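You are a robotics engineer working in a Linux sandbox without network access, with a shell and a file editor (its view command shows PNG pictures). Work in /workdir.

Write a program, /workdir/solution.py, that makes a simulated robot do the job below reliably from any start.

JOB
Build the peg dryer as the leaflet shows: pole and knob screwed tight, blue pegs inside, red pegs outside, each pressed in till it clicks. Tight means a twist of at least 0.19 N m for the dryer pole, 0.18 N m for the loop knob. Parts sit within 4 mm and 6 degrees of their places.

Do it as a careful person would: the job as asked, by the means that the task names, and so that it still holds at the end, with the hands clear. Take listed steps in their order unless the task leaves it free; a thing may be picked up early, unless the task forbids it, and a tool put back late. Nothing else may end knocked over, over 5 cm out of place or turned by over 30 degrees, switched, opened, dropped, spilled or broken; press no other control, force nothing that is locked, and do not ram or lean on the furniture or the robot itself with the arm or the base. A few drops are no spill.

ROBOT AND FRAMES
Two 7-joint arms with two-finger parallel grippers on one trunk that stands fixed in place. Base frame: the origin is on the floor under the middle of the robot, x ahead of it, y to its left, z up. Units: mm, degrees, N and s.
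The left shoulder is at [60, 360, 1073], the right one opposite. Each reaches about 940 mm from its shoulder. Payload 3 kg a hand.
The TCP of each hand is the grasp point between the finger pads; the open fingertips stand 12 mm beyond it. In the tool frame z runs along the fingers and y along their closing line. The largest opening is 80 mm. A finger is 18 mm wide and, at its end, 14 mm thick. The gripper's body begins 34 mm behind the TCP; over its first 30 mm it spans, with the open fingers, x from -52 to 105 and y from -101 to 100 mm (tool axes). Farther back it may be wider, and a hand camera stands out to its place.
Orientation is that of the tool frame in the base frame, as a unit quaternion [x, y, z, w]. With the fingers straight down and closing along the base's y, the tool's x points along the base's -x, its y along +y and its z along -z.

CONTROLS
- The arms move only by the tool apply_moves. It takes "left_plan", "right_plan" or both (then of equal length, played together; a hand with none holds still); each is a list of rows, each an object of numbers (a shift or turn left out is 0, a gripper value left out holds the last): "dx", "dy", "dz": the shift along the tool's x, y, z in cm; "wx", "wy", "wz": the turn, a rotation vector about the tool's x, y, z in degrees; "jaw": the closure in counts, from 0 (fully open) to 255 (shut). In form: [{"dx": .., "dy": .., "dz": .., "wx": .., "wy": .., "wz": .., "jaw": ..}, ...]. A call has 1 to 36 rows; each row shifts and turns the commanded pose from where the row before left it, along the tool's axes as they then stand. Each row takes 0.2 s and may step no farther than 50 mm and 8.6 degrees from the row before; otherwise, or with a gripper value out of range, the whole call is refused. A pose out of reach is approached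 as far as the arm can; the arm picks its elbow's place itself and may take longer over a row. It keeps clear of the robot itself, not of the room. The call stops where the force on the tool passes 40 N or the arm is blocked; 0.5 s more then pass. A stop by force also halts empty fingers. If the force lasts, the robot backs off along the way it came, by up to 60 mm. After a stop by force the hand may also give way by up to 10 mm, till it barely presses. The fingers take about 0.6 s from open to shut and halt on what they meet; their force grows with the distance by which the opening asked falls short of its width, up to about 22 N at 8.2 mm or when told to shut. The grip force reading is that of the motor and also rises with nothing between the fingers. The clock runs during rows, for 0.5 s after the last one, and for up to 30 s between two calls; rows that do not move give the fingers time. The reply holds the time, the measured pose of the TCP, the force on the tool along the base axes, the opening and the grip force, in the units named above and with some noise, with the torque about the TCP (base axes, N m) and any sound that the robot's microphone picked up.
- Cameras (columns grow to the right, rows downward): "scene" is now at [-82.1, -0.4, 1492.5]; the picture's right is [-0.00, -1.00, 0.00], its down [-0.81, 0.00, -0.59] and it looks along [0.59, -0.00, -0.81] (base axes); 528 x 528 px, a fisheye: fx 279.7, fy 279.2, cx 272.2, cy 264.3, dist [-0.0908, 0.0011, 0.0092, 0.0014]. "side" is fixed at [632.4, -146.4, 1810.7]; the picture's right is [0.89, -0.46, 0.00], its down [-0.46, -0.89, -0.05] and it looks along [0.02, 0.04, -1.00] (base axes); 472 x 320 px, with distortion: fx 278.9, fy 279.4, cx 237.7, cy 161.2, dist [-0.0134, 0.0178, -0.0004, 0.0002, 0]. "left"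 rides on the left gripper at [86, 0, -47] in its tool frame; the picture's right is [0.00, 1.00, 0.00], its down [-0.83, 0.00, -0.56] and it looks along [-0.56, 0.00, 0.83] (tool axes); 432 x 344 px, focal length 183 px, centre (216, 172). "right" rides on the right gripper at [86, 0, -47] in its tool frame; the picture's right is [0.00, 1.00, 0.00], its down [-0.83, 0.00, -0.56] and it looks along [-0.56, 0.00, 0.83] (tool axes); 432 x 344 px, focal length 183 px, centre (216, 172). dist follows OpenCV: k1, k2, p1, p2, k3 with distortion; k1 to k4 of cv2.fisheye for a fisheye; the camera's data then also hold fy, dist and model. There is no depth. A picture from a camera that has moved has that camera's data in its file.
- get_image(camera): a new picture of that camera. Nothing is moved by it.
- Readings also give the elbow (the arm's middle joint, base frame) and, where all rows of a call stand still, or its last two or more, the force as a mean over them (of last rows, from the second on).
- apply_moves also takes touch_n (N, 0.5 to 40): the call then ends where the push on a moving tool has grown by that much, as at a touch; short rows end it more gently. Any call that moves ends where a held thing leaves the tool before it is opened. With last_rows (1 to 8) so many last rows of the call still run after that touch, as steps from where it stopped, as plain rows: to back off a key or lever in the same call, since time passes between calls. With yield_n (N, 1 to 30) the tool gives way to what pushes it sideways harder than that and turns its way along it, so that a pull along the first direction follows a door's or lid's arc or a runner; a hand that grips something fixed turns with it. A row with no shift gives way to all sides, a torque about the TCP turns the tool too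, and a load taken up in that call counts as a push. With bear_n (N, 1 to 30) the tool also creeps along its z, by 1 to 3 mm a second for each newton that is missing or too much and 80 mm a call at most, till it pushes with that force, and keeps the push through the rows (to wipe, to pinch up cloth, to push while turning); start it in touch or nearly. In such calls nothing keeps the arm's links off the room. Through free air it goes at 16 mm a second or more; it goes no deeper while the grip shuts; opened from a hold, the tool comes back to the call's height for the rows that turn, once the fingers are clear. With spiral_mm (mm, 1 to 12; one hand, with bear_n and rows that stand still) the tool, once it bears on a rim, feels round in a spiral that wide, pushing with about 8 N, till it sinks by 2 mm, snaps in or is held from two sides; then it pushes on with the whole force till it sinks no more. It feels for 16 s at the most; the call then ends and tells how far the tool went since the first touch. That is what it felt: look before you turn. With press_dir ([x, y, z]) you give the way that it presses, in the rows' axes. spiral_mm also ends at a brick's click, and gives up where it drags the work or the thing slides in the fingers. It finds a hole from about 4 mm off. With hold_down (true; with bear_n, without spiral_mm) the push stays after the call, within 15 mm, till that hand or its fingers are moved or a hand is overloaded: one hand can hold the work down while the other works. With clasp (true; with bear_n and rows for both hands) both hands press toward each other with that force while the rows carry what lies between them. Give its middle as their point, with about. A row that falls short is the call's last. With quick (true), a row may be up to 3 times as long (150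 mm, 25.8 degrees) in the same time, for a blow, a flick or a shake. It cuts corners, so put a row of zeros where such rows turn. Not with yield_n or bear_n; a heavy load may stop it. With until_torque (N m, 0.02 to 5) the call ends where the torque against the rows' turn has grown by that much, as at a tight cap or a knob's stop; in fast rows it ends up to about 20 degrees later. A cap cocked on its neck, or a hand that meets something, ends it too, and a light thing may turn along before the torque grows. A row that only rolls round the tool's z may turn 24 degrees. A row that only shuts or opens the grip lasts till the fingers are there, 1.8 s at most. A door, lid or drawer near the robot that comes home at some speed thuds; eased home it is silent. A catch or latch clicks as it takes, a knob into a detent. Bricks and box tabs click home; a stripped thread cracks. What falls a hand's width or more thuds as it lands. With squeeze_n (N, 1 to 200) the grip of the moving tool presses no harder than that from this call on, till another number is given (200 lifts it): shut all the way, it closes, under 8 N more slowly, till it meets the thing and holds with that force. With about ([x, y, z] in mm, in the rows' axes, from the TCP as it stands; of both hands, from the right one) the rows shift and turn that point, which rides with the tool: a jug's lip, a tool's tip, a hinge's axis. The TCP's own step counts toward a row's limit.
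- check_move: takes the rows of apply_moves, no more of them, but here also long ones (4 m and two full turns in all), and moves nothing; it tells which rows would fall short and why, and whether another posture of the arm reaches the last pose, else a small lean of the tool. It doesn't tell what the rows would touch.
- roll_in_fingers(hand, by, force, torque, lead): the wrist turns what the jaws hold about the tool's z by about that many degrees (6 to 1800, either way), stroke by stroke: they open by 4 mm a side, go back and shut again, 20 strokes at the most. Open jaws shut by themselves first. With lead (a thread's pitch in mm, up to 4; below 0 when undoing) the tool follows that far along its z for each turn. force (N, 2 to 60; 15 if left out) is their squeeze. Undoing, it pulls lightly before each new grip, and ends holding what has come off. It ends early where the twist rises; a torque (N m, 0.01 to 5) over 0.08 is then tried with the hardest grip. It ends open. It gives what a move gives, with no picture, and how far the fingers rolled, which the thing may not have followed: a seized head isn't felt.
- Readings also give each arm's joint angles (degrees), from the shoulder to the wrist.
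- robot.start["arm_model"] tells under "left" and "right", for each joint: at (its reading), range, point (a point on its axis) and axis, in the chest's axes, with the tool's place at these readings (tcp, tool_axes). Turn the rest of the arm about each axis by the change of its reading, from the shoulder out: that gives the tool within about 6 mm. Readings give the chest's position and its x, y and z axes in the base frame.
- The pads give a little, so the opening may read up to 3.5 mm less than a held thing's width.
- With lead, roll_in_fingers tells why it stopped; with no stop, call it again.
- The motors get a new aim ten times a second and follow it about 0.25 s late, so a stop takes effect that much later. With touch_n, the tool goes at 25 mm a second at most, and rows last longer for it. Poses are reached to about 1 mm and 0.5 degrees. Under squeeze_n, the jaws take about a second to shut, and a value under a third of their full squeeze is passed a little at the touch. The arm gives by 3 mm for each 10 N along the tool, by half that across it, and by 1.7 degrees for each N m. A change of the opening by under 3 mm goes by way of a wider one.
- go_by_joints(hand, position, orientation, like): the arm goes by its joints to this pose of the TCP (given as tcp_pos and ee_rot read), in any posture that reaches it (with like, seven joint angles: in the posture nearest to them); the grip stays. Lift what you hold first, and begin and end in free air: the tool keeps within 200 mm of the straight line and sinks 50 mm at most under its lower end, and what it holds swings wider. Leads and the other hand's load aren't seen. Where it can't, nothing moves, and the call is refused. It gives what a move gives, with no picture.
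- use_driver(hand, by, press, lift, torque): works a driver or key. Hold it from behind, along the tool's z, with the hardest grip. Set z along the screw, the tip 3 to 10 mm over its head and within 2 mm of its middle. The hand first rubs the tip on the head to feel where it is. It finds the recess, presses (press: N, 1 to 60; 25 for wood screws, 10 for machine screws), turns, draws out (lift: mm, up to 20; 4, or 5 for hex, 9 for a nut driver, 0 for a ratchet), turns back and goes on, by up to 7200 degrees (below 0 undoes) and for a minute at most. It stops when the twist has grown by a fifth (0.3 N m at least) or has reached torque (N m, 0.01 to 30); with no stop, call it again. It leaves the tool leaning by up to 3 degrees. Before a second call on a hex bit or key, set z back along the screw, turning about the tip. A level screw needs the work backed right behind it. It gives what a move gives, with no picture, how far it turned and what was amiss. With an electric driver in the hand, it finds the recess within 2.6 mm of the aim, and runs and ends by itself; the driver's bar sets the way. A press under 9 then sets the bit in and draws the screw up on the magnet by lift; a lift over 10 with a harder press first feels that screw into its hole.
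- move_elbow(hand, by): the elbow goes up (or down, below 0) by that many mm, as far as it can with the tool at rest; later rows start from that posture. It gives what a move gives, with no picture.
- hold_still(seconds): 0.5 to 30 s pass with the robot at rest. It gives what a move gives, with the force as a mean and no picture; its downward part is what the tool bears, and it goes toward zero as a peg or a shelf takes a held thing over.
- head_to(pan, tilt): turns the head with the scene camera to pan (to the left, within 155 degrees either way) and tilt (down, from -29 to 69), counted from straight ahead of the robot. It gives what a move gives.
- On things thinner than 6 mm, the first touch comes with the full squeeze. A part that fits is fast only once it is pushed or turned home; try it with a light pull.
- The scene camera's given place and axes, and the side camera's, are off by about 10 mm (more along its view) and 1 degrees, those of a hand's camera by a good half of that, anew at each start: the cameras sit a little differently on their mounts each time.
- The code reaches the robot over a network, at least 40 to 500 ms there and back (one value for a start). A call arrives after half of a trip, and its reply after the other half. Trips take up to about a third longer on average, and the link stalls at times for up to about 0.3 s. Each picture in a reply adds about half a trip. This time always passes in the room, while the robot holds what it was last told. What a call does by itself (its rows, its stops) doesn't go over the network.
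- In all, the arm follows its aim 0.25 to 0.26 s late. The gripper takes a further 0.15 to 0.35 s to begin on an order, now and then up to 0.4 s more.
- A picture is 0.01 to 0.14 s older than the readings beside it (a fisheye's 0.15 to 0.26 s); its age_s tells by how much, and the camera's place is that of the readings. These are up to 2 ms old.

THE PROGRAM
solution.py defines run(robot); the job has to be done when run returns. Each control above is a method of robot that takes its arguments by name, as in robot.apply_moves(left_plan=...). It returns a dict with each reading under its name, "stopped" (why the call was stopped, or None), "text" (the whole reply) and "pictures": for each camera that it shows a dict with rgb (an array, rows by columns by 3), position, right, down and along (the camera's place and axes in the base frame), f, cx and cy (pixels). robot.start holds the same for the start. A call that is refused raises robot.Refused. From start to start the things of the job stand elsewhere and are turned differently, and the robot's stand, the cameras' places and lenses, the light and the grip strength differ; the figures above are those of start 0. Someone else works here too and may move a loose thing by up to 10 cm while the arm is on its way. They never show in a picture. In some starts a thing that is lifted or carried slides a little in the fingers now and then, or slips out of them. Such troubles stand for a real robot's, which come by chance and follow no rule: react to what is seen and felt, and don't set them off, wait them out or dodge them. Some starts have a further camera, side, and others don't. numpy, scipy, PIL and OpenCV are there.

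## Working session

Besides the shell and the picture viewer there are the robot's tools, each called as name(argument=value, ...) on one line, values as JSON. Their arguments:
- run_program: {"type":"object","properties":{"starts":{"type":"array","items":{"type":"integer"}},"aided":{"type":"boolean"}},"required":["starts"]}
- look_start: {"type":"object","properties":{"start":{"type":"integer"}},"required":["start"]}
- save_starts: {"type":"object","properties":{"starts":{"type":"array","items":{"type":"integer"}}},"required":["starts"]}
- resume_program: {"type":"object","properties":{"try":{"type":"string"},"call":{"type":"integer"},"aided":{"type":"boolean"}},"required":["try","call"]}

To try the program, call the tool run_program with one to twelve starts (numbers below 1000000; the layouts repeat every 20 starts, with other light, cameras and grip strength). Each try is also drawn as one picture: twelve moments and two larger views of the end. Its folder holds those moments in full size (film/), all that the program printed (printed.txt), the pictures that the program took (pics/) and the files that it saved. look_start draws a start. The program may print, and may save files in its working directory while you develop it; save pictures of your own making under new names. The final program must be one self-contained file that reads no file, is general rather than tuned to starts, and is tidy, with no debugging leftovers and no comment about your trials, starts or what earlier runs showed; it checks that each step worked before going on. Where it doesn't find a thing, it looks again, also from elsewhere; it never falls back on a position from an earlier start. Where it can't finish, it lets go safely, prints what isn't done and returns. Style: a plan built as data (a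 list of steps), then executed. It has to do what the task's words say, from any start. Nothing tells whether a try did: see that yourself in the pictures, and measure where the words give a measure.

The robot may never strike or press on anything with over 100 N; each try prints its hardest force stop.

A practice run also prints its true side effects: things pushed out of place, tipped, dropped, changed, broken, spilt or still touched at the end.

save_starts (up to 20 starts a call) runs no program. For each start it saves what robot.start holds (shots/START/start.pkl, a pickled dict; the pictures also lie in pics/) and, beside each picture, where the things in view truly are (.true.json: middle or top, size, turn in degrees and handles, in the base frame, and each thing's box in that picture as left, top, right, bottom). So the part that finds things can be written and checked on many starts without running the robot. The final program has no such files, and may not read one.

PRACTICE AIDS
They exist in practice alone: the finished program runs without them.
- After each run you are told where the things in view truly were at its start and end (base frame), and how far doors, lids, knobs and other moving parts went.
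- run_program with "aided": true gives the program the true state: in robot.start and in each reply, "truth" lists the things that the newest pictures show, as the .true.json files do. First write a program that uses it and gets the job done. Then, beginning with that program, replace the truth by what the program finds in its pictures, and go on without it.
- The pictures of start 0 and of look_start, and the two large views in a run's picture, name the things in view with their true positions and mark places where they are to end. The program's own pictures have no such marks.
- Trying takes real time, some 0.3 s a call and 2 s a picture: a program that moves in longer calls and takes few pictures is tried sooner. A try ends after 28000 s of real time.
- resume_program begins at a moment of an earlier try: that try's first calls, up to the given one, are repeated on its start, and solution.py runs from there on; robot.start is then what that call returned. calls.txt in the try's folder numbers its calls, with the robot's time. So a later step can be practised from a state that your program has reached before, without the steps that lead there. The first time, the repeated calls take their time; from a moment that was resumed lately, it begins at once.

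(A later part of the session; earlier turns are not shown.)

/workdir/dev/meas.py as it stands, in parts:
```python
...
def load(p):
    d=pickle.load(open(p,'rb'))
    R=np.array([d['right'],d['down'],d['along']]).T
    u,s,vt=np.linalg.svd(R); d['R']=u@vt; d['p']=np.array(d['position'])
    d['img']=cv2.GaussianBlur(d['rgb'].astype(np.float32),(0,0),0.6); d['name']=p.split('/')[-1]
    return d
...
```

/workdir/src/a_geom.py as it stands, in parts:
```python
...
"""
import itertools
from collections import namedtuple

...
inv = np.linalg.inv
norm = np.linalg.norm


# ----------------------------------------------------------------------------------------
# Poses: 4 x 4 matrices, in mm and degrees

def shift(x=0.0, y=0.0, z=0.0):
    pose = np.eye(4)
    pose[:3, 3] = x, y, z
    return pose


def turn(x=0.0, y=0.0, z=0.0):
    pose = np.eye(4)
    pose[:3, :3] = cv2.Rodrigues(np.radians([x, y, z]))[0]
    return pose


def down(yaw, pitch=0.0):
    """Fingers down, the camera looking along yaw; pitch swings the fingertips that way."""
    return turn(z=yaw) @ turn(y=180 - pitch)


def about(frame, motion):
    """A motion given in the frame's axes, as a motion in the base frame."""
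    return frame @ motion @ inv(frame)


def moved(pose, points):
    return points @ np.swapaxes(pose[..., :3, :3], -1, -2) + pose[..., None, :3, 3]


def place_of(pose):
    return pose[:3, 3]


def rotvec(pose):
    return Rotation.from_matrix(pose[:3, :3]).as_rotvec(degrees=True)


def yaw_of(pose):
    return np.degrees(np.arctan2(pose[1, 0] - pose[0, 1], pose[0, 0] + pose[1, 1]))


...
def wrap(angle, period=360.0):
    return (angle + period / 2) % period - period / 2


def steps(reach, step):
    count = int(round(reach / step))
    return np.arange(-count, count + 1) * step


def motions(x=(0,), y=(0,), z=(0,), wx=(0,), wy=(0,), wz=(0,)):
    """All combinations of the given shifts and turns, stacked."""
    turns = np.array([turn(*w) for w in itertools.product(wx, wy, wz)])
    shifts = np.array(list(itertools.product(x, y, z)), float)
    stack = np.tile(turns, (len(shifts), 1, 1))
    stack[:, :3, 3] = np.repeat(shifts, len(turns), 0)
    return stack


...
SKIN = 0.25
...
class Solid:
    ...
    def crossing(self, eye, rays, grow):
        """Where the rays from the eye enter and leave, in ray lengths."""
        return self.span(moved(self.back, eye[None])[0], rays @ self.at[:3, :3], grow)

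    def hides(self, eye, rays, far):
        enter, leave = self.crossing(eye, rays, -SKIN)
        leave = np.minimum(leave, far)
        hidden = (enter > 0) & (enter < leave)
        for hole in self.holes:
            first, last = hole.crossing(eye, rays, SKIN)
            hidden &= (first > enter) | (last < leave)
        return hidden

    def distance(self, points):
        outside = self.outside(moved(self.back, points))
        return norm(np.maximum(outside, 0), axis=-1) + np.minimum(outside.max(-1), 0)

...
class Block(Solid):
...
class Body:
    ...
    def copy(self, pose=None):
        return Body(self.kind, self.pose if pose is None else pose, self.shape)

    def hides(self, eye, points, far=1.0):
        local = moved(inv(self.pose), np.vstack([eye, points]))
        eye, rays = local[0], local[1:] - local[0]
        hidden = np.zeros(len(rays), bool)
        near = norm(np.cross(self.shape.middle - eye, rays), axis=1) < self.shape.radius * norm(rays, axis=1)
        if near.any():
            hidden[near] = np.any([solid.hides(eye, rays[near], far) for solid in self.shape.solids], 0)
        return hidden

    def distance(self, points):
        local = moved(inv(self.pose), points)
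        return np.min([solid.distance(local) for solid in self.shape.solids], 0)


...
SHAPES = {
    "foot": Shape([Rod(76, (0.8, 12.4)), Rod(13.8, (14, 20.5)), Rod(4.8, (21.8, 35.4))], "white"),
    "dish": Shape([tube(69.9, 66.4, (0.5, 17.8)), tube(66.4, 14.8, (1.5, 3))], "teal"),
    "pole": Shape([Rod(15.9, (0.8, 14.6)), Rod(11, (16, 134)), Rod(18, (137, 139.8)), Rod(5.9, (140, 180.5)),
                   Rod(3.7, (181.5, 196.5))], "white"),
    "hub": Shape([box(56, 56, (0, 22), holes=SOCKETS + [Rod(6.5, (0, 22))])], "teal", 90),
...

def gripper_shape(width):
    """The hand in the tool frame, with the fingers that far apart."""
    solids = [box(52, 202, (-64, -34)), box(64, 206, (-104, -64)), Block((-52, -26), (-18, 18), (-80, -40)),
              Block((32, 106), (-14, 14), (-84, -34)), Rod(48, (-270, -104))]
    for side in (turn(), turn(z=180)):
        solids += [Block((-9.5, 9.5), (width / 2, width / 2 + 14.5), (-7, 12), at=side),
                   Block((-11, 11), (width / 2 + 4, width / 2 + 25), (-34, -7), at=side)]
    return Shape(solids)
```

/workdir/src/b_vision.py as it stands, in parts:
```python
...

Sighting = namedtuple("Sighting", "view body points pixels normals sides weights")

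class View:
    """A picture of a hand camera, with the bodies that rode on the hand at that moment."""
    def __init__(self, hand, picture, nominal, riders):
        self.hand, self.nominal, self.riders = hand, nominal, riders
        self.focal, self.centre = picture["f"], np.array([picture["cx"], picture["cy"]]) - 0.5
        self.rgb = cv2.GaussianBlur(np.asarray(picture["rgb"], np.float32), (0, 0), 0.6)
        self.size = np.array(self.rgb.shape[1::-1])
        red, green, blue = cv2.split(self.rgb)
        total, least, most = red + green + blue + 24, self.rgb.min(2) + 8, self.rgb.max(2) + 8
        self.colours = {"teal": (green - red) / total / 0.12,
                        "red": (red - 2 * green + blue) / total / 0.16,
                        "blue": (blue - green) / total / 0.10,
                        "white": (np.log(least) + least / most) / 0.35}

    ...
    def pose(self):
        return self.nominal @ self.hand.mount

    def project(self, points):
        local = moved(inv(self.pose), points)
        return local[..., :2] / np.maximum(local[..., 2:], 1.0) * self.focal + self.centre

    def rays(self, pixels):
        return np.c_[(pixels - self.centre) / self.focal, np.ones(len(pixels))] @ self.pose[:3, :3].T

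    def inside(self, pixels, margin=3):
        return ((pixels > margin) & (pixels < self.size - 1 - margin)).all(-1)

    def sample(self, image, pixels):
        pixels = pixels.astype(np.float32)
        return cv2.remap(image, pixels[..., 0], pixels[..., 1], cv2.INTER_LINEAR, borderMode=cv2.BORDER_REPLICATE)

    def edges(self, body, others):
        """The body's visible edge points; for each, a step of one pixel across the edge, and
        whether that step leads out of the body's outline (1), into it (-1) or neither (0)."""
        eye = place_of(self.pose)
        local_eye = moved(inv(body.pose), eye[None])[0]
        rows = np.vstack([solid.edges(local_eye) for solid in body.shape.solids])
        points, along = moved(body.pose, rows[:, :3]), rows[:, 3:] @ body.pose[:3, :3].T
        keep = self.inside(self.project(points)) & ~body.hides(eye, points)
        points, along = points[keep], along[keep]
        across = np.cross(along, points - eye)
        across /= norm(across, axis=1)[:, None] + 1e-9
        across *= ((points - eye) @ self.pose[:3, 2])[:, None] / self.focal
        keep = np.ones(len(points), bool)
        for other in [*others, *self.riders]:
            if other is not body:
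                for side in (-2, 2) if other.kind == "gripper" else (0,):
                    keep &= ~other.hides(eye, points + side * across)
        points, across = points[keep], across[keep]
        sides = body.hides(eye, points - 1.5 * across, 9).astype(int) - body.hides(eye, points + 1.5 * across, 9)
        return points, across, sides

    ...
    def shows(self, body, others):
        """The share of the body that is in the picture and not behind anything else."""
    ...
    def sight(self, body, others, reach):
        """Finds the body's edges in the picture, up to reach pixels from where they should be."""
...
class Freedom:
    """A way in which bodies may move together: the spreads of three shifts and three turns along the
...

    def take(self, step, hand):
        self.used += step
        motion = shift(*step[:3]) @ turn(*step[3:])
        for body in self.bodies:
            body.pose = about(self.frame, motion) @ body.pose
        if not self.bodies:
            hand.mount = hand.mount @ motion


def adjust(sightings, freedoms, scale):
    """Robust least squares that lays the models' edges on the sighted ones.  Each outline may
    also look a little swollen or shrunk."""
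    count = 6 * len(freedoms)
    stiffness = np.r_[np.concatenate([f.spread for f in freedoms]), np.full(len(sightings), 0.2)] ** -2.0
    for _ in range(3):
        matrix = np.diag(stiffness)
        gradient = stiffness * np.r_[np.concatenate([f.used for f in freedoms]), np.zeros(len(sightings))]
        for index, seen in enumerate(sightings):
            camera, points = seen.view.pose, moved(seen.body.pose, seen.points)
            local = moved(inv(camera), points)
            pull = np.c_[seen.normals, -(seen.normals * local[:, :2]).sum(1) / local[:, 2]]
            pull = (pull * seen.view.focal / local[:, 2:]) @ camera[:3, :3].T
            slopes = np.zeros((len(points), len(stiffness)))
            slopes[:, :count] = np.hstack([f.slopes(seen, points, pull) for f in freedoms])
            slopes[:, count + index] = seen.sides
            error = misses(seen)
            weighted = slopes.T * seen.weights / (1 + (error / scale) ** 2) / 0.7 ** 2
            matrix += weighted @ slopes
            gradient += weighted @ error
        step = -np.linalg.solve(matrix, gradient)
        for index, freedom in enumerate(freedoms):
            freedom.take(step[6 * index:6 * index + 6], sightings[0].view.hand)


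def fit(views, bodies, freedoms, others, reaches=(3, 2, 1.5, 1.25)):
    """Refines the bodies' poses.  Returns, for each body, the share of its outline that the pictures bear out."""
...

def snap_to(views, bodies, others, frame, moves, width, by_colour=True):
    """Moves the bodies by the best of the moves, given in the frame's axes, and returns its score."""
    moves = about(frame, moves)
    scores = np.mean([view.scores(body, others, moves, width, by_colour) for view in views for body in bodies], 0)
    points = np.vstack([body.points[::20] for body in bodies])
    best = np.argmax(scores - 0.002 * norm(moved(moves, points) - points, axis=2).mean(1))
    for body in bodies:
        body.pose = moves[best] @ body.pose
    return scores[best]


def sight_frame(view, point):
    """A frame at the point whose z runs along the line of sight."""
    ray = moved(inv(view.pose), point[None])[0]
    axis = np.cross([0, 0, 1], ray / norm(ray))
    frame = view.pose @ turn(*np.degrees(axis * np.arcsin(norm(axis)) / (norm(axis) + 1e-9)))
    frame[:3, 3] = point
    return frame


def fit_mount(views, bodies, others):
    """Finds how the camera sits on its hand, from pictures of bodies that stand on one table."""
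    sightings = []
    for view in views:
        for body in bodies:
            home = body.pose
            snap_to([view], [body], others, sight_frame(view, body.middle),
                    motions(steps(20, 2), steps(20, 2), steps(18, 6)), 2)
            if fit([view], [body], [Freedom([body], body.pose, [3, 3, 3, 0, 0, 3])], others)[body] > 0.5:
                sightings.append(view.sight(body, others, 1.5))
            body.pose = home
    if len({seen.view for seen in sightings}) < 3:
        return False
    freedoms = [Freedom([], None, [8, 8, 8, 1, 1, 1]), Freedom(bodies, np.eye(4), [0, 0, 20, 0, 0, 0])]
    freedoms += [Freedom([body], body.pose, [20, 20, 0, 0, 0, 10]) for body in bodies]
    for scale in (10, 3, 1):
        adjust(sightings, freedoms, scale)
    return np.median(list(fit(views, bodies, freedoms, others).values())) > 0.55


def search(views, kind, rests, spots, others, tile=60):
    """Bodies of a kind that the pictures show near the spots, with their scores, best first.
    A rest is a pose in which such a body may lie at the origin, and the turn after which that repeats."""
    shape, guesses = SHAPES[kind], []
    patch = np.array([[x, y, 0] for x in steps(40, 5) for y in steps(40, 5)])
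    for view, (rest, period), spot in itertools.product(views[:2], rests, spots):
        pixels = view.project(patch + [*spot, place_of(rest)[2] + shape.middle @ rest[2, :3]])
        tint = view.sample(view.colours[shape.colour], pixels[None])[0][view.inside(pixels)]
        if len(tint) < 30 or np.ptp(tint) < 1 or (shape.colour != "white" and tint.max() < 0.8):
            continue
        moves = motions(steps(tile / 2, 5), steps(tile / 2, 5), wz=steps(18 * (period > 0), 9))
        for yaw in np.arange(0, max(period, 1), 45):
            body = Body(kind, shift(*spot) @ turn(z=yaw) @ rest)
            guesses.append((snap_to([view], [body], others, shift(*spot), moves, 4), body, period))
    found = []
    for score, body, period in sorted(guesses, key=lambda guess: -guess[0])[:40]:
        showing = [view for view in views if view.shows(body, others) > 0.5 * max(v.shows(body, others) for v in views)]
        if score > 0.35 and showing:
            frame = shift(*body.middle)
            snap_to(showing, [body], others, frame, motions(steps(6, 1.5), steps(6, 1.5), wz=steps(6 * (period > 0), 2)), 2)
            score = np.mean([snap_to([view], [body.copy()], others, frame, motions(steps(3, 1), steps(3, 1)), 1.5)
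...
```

```bash
cd /workdir; df -h . | tail -1; ls runs/016_start6/pics | head -5; python3 - <<'EOF'
p='src/a_geom.py'; s=open(p).read()
s=s.replace("import itertools\n","import functools\nimport itertools\n")
s=s.replace('''    def hides(self, eye, rays, far):
        enter, leave = self.crossing(eye, rays, -SKIN)
        leave = np.minimum(leave, far)
        hidden = (enter > 0) & (enter < leave)
        for hole in self.holes:
''','''    def hides(self, eye, rays, filled):
        enter, leave = self.crossing(eye, rays, -SKIN)
        leave = leave if filled else np.minimum(leave, 1)
        hidden = (enter > 0) & (enter < leave)
        for hole in () if filled else self.holes:
''')
s=s.replace('''    def hides(self, eye, points, far=1.0):
        local''','''    def hides(self, eye, points, filled=False):
        """Which points lie behind the body, or with filled, anywhere within its outline."""
        local''')
s=s.replace("solid.hides(eye, rays[near], far)","solid.hides(eye, rays[near], filled)")
s=s.replace('''def gripper_shape(width):''','''@functools.lru_cache(None)
def gripper_shape(width):''')
s=s.replace('''        solids += [Block((-9.5, 9.5), (width / 2, width / 2 + 14.5), (-7, 12), at=side),
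                   Block((-11, 11), (width / 2 + 4, width / 2 + 25), (-34, -7), at=side)]
''','''        at = side @ shift(y=width / 2)
        solids += [Block((-9.5, 9.5), (0, 14.5), (-6, 12), at), Block((-10, 10), (4, 19), (-18, -6), at),
                   Block((-11, 11), (4, 25), (-34, -18), at)]
''')
a=s.index('def motions('); b=s.index('# -----',a)
s=s[:a]+'''def grid(x=(0,), y=(0,), z=(0,), wx=(0,), wy=(0,), wz=(0,)):
    """All combinations of the given shifts and turns, one a row."""
    return np.stack(np.meshgrid(x, y, z, wx, wy, wz), -1).reshape(-1, 6).astype(float)


def motions(rows):
    stack = np.tile(np.eye(4), (len(rows), 1, 1))
    stack[:, :3, :3] = Rotation.from_rotvec(rows[:, 3:], degrees=True).as_matrix()
    stack[:, :3, 3] = rows[:, :3]
    return stack


'''+s[b:]
open(p,'w').write(s)

p='src/b_vision.py'; s=open(p).read()
s=s.replace('''        self.colours = {"teal": (green - red) / total / 0.12,
                        "red": (red - 2 * green + blue) / total / 0.16,
                        "blue": (blue - green) / total / 0.10,
''','''        self.colours = {"teal": np.maximum(green - red, 0) / total / 0.12,
                        "red": np.maximum(red - 2 * green + np.minimum(blue, red / 2), 0) / total / 0.16,
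                        "blue": np.maximum(blue - green, 0) / total / 0.10,
''')
s=s.replace('''body.hides(eye, points - 1.5 * across, 9).astype(int) - body.hides(eye, points + 1.5 * across, 9)''','''body.hides(eye, points - 1.5 * across, True).astype(int) - body.hides(eye, points + 1.5 * across, True)''')
a=s.index('    def take('); b=s.index('def adjust(')
s=s[:a]+'''    def take(self, step, hand):
        self.used += step
        motion = shift(*step[:3]) @ turn(*step[3:])
        for body in self.bodies:
            body.pose = about(self.frame, motion) @ body.pose
        if not self.bodies:
            hand.mount = hand.mount @ motion

    def scan(self, views, others, rows, width, by_colour=True, judges=None):
        """Takes the row of shifts and turns after which the pictures show the bodies best, and returns its score."""
        moves = about(self.frame, motions(rows))
        scores = np.mean([view.scores(body, others, moves, width, by_colour)
                          for view in views for body in judges or self.bodies], 0)
        best = np.argmax(scores - 0.01 * norm((self.used + rows) / self.spread, axis=1))
        self.take(rows[best], views[0].hand)
        return scores[best]


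'''+s[b:]
a=s.index('def snap_to('); b=s.index('def sight_frame(')
s=s[:a]+s[b:]
a=s.index('def fit_mount(')
s=s[:a]+'''def fit_mount(views, bodies, others):
    """Finds how the camera sits on its hand, from pictures of bodies that stand on one table.
    Returns by how much that table is higher than was thought."""
    sightings, rows = [], grid(steps(20, 2), steps(20, 2), steps(16, 8))
    for view, body in itertools.product(views, bodies):
        if view.shows(body, others) > 0.6 * max(v.shows(body, others) for v in views):
            home = body.pose
            Freedom([body], sight_frame(view, body.middle), [10] * 6).scan([view], others, rows, 2)
            if fit([view], [body], [Freedom([body], body.pose, [3, 3, 3, 0, 0, 3])], others)[body] > 0.55:
                sightings.append(view.sight(body, others, 1.5))
            body.pose = home
    if len({seen.view for seen in sightings}) < 4:
        raise Trouble("too few good pictures to adjust the camera")
    table = Freedom(bodies, np.eye(4), [0, 0, 20, 0, 0, 0])
    freedoms = [Freedom([], None, [8, 8, 8, 1, 1, 1]), table]
    freedoms += [Freedom([b], b.pose, [20, 20, 0.2, 0, 0, 10 * (b.shape.period > 0)]) for b in bodies]
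    for scale in (10, 3, 1):
        adjust(sightings, freedoms, scale)
    if np.median(list(fit(views, bodies, freedoms, others, (2, 1.5, 1.25)).values())) < 0.55:
        raise Trouble("the pictures don't agree on how the camera sits")
    return table.used[2]


def search(views, kind, rests, spots, others):
    """Bodies of a kind that the pictures show near the spots, with their scores, best first.
    A rest is a pose in which such a body may lie at the origin, and the turn after which that repeats."""
    shape, guesses = SHAPES[kind], []
    patch = grid(steps(40, 5), steps(40, 5))[:, :3]
    for view, (rest, period), spot in itertools.product(views, rests, spots):
        pixels = view.project(patch + [*spot, moved(rest, shape.middle[None])[0, 2]])
        tint = view.sample(view.colours[shape.colour], pixels[None])[0][view.inside(pixels)]
        if len(tint) > 30 and np.ptp(tint) > 0.9:
            rows = grid(steps(TILE / 2, 5), steps(TILE / 2, 5), wz=steps(18 * (period > 0), 9))
            for yaw in np.arange(0, max(period, 1), 45):
                body = Body(kind, shift(*spot) @ turn(z=yaw) @ rest)
                score = Freedom([body], shift(*spot), [100] * 6).scan([view], others, rows, 4)
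                if score > 0.35 and not overlaps(body, others):
                    guesses.append((score, body, period))
    found = []
    for _, body, period in sorted(guesses, key=lambda guess: -guess[0])[:40]:
        shares = np.array([view.shows(body, others) for view in views])
        showing = [view for view, share in zip(views, shares) if share >= 0.7 * shares.max()]
        frame = shift(*body.middle)
        Freedom([body], frame, [10] * 6).scan(
            showing, others, grid(steps(6, 1.5), steps(6, 1.5), wz=steps(6 * (period > 0), 2)), 2)
        score = np.mean([Freedom([body.copy()], frame, [10] * 6).scan([view], others, grid(steps(3, 1), steps(3, 1)), 1.5)
                         for view in showing])
        found.append((score * min(1, shares.max() / 0.6 + 0.7 * ("peg" in kind)), body))
    return sorted(found, key=lambda item: -item[0])


def overlaps(body, others):
    """Whether the body would stand where one of the other parts does."""
    return any(other.shape.colour and norm(other.middle - body.middle) < other.shape.radius + body.shape.radius
               and min(other.distance(body.points).min(), body.distance(other.points).min()) < -2.5
               for other in others)


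'''
s=s.replace('''Sighting = namedtuple(''','''TILE = 60
Sighting = namedtuple(''')
open(p,'w').write(s)
p='src/a_geom.py'; s=open(p).read()
s=s.replace('''norm = np.linalg.norm

''','''norm = np.linalg.norm


class Trouble(Exception):
    """Something did not go as planned; the step is tried again from what is known now."""

''',1)
open(p,'w').write(s)
EOF
cat > src/c_hand.py <<'EOF'
# ----------------------------------------------------------------------------------------
# Arms

CAMERA = shift(85.8, 0, -47.45) @ turn(y=-34.2) @ turn(z=90)
ROW_KEYS = ("dx", "dy", "dz", "wx", "wy", "wz")
STRETCH = 713
WRIST_TURN = 156


class Hand:
    """One arm with its gripper and camera.  aim is the commanded pose and pose the measured one;
    load is the part in the fingers and hold its pose in the tool frame."""

    def __init__(self, robot, side):
        self.robot, self.side, self.sign = robot, side, 1 if side == "left" else -1
        self.shoulder = np.array(robot.start["chest position"]) + [60, 360 * self.sign, 0]
        self.mount, self.load, self.hold, self.gripped = np.eye(4), None, None, None
        self.read(robot.start)
        self.aim = self.pose
        self.offset = place_of(self.pose @ CAMERA) - robot.start["pictures"][side]["position"]

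    def read(self, reply):
        self.pose = shift(*reply[self.side + "_tcp_pos"])
        self.pose[:3, :3] = Rotation.from_quat(reply[self.side + "_ee_rot"]).as_matrix()
        self.force, self.torque = (np.array(reply[self.side + key]) for key in ("_ft_force", "_torque"))
        self.width, self.text = reply[self.side + "_width"], reply["text"]
        if self.load:
            self.load.pose = self.pose @ self.hold

    def look(self):
        picture = self.robot.get_image(camera=self.side)["pictures"][self.side]
        self.offset += 0.15 * np.clip(place_of(self.pose @ CAMERA) - picture["position"] - self.offset, -0.5, 0.5)
        nominal = shift(*(picture["position"] + self.offset))
        axes = np.array([picture[key] for key in ("right", "down", "along")]).T
        nominal[:3, :3] = Rotation.from_matrix(axes).as_matrix()
        tool = nominal @ inv(CAMERA)
        riders = [Body("gripper", tool, gripper_shape(round(self.width)))]
        return View(self, picture, nominal, riders + ([self.load.copy(tool @ self.hold)] if self.load else []))

    def bearing(self, point):
        return np.degrees(np.arctan2(point[1] - self.shoulder[1], point[0] - self.shoulder[0]))

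    def split(self, pose):
        """The tool's lean as a rotation vector, its yaw, and that yaw as counted from the wrist's middle."""
        upright = pose @ turn(y=180)
        middle = self.bearing(place_of(pose) - 207 * pose[:3, 2]) - 45 * self.sign
        twist = wrap(yaw_of(upright) - middle)
        return rotvec(upright @ turn(z=-middle - twist)), middle + twist, twist

    def wrist(self, pose):
        axis = pose[:3, 2]
        flange = place_of(pose) - 207 * axis
        back = self.shoulder - flange
        back -= axis * (back @ axis)
        return flange + 88 * back / norm(back)

    def slack(self, pose):
        """What the arm has to spare at the pose: mm of stretch, or degrees of a wrist joint."""
        forearm = self.wrist(pose) - self.shoulder
        bend = np.degrees(np.arccos(forearm @ pose[:3, 2] / norm(forearm)))
        return min(STRETCH - norm(forearm), norm(forearm) - 300, WRIST_TURN - abs(self.split(pose)[2]), bend - 35)

    def between(self, start, end, pace):
        (lean, yaw, _), (last_lean, last_yaw, _) = self.split(start), self.split(end)
        way = place_of(end) - place_of(start)
        count = int(max(norm(way) / pace, np.hypot(last_yaw - yaw, norm(last_lean - lean)) / 7.8)) + 1
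        return [shift(*(place_of(start) + part * way)) @ turn(*(lean + part * (last_lean - lean)))
                @ down(yaw + part * (last_yaw - yaw)) for part in np.arange(1, count + 1) / count]

    def play(self, rows, end, **options):
        """Sends the rows, which lead to the pose end.  Returns whether a touch or a torque ended them early."""
        start = self.aim
        reply = self.robot.apply_moves(**{self.side + "_plan": rows}, **options)
        self.read(reply)
        stopped, miss = reply["stopped"] or "", place_of(self.pose) - place_of(end)
        if "row's line" in stopped:
            way = place_of(end) - place_of(start)
            self.aim = shift(*(way * (miss @ way) / (way @ way + 1e-9))) @ end
        elif stopped or "out of reach" in self.text:
            self.aim = self.pose
        else:
            self.aim = shift(*(0.25 * miss * (norm(self.force) < 2.5))) @ end
        if "left the tool" in stopped:
            self.load = None
            raise Trouble("the part slipped out of the fingers")
        if stopped and "asked" not in stopped:
            raise Trouble(stopped)
        if "out of reach" in self.text and norm(miss) > 4:
            raise Trouble("a pose was out of reach")
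        return bool(stopped)

    def move(self, *goals, pace=40, width=None, rest=0, **options):
        """Straight moves through the goals, pace mm a row (one number, or one for each goal)."""
        poses = [self.aim]
        for goal, length in zip(goals, np.broadcast_to(pace, len(goals))):
            poses += self.between(poses[-1], goal, length)
        poses += poses[-1:] * rest
        relative = [inv(a) @ b for a, b in zip(poses, poses[1:])]
        rows = [dict(zip(ROW_KEYS, np.r_[place_of(step) / 10, rotvec(step)].tolist())) for step in relative]
        if width is not None:
            rows[0]["jaw"] = jaw_for(width)
        for first in range(0, len(rows), 36):
            if self.play(rows[first:first + 36], poses[min(first + 36, len(rows))], **options):
                return True
        return False

    def settle(self, goal):
        """Goes to a nearby pose and makes up for what the arm is still off by."""
        for _ in range(3):
            self.move(goal, pace=8, rest=1)
            if norm(place_of(self.pose) - place_of(goal)) < 0.6:
                break

    def roll(self, angle, pitch=0.0, **options):
        """Turns about the tool's axis, clockwise from above, and follows a thread of that pitch."""
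        count = int(abs(angle) / 20) + 1
        rows = [{"wz": angle / count, "dz": pitch * angle / 3600 / count}] * count
        return self.play(rows, self.aim @ turn(z=angle) @ shift(z=pitch * angle / 360), **options)

    def fingers(self, width):
        self.play([{"jaw": jaw_for(width)}], self.aim)

    def twist(self, readings):
        """The mean torque against a clockwise turn."""
        total = 0.0
        for _ in range(readings):
            self.play([{"dx": 0.0}], self.aim)
            total += self.torque[2]
        return total / readings


def jaw_for(width):
    return int(round(255 * (1 - width / 80)))


class Clutter:
    """What a hand has to keep off: points on the bodies' edges, and the table."""

    def __init__(self, hand, bodies, table, width, loaded=True):
        self.hand, self.table = hand, table
        points = np.vstack([np.zeros((1, 3))] + [body.points for body in bodies])
        self.points = points[np.unique(np.round(points / 5), axis=0, return_index=True)[1]]
        self.riders = [Body("gripper", np.eye(4), gripper_shape(round(width)))]
        if loaded and hand.load:
            self.riders.append(hand.load.copy(hand.hold))

    def gap(self, pose, below=30.0):
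        """The room round hand, load and forearm, up to 30 mm.  What lies more than below mm under them is left out."""
        wrist, gaps = self.hand.wrist(pose), [30.0]
        for rider in self.riders:
            body = rider.copy(pose @ rider.pose)
            lowest = body.points[:, 2].min()
            near = self.points[self.points[:, 2] > lowest - below]
            near = near[norm(near - body.middle, axis=1) < body.shape.radius + 30]
            gaps += [body.distance(near).min()] if len(near) else []
            gaps += [lowest - self.table] if lowest - self.table < below else []
        high = self.points[self.points[:, 2] > wrist[2] - 95]
        if len(high):
            back = (self.hand.shoulder - wrist) / norm(self.hand.shoulder - wrist)
            along = np.clip((high - wrist) @ back, -60, 250)
            gaps.append(norm(high - wrist - along[:, None] * back, axis=1).min() - 62)
        return min(gaps)

    def cost(self, poses):
        """How awkward the poses are to work at; infinite if they are out of reach or touch something."""
        slack = min(self.hand.slack(pose) for pose in poses)
        gap = min(self.gap(pose, below=0.5) for pose in poses) if slack > 0 else 0
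        return 0.5 * max(0, 20 - slack) + 2 * max(0, 15 - gap) if gap > 1.5 else np.inf

    def route(self, goal):
        """The shortest of some simple ways to the goal that stays clear and within reach, as a list of poses."""
        hand, start = self.hand, self.hand.aim
        margin = min(16, self.gap(start) - 1, self.gap(goal) - 1)
        least_slack = min(-2, hand.slack(start) - 2)
        home = (hand.shoulder - place_of(goal)) * [1, 1, 0]
        ways = []
        for rise, fall, pull in itertools.product(range(0, 300, 30), range(0, 300, 30), (0, 90, 180)):
            first, last = shift(z=rise) @ start, shift(z=fall) @ goal
            halfway = hand.between(first, last, 20) if pull else []
            way = [first] * (rise > 0) + [shift(*(pull * home / norm(home))) @ p for p in halfway[len(halfway) // 2:][:1]]
            way += [last] * (fall > 0) + [goal]
            corners = np.array([place_of(pose) for pose in [start] + way])
            if corners[:, 2].max() < self.table + 380:
                ways.append((norm(np.diff(corners, axis=0), axis=1).sum(), way))
        legs = {}

        def is_clear(a, b):
            key = a.tobytes() + b.tobytes()
            if key not in legs:
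                poses = hand.between(a, b, 14)
                poses = poses[2::3] + poses[1::3] + poses[::3]
                legs[key] = all(hand.slack(pose) > least_slack and self.gap(pose) > margin for pose in poses)
            return legs[key]

        for _, way in sorted(ways, key=lambda item: item[0]):
            if all(is_clear(a, b) for a, b in zip([start] + way, way)):
                return way
        raise Trouble("there is no clear way")


EOF
```

```text
/dev/vda        252G  1.7G   80G   3% /
255_side.json
255_side.png
256_side.json
256_side.png
263_left.json
```

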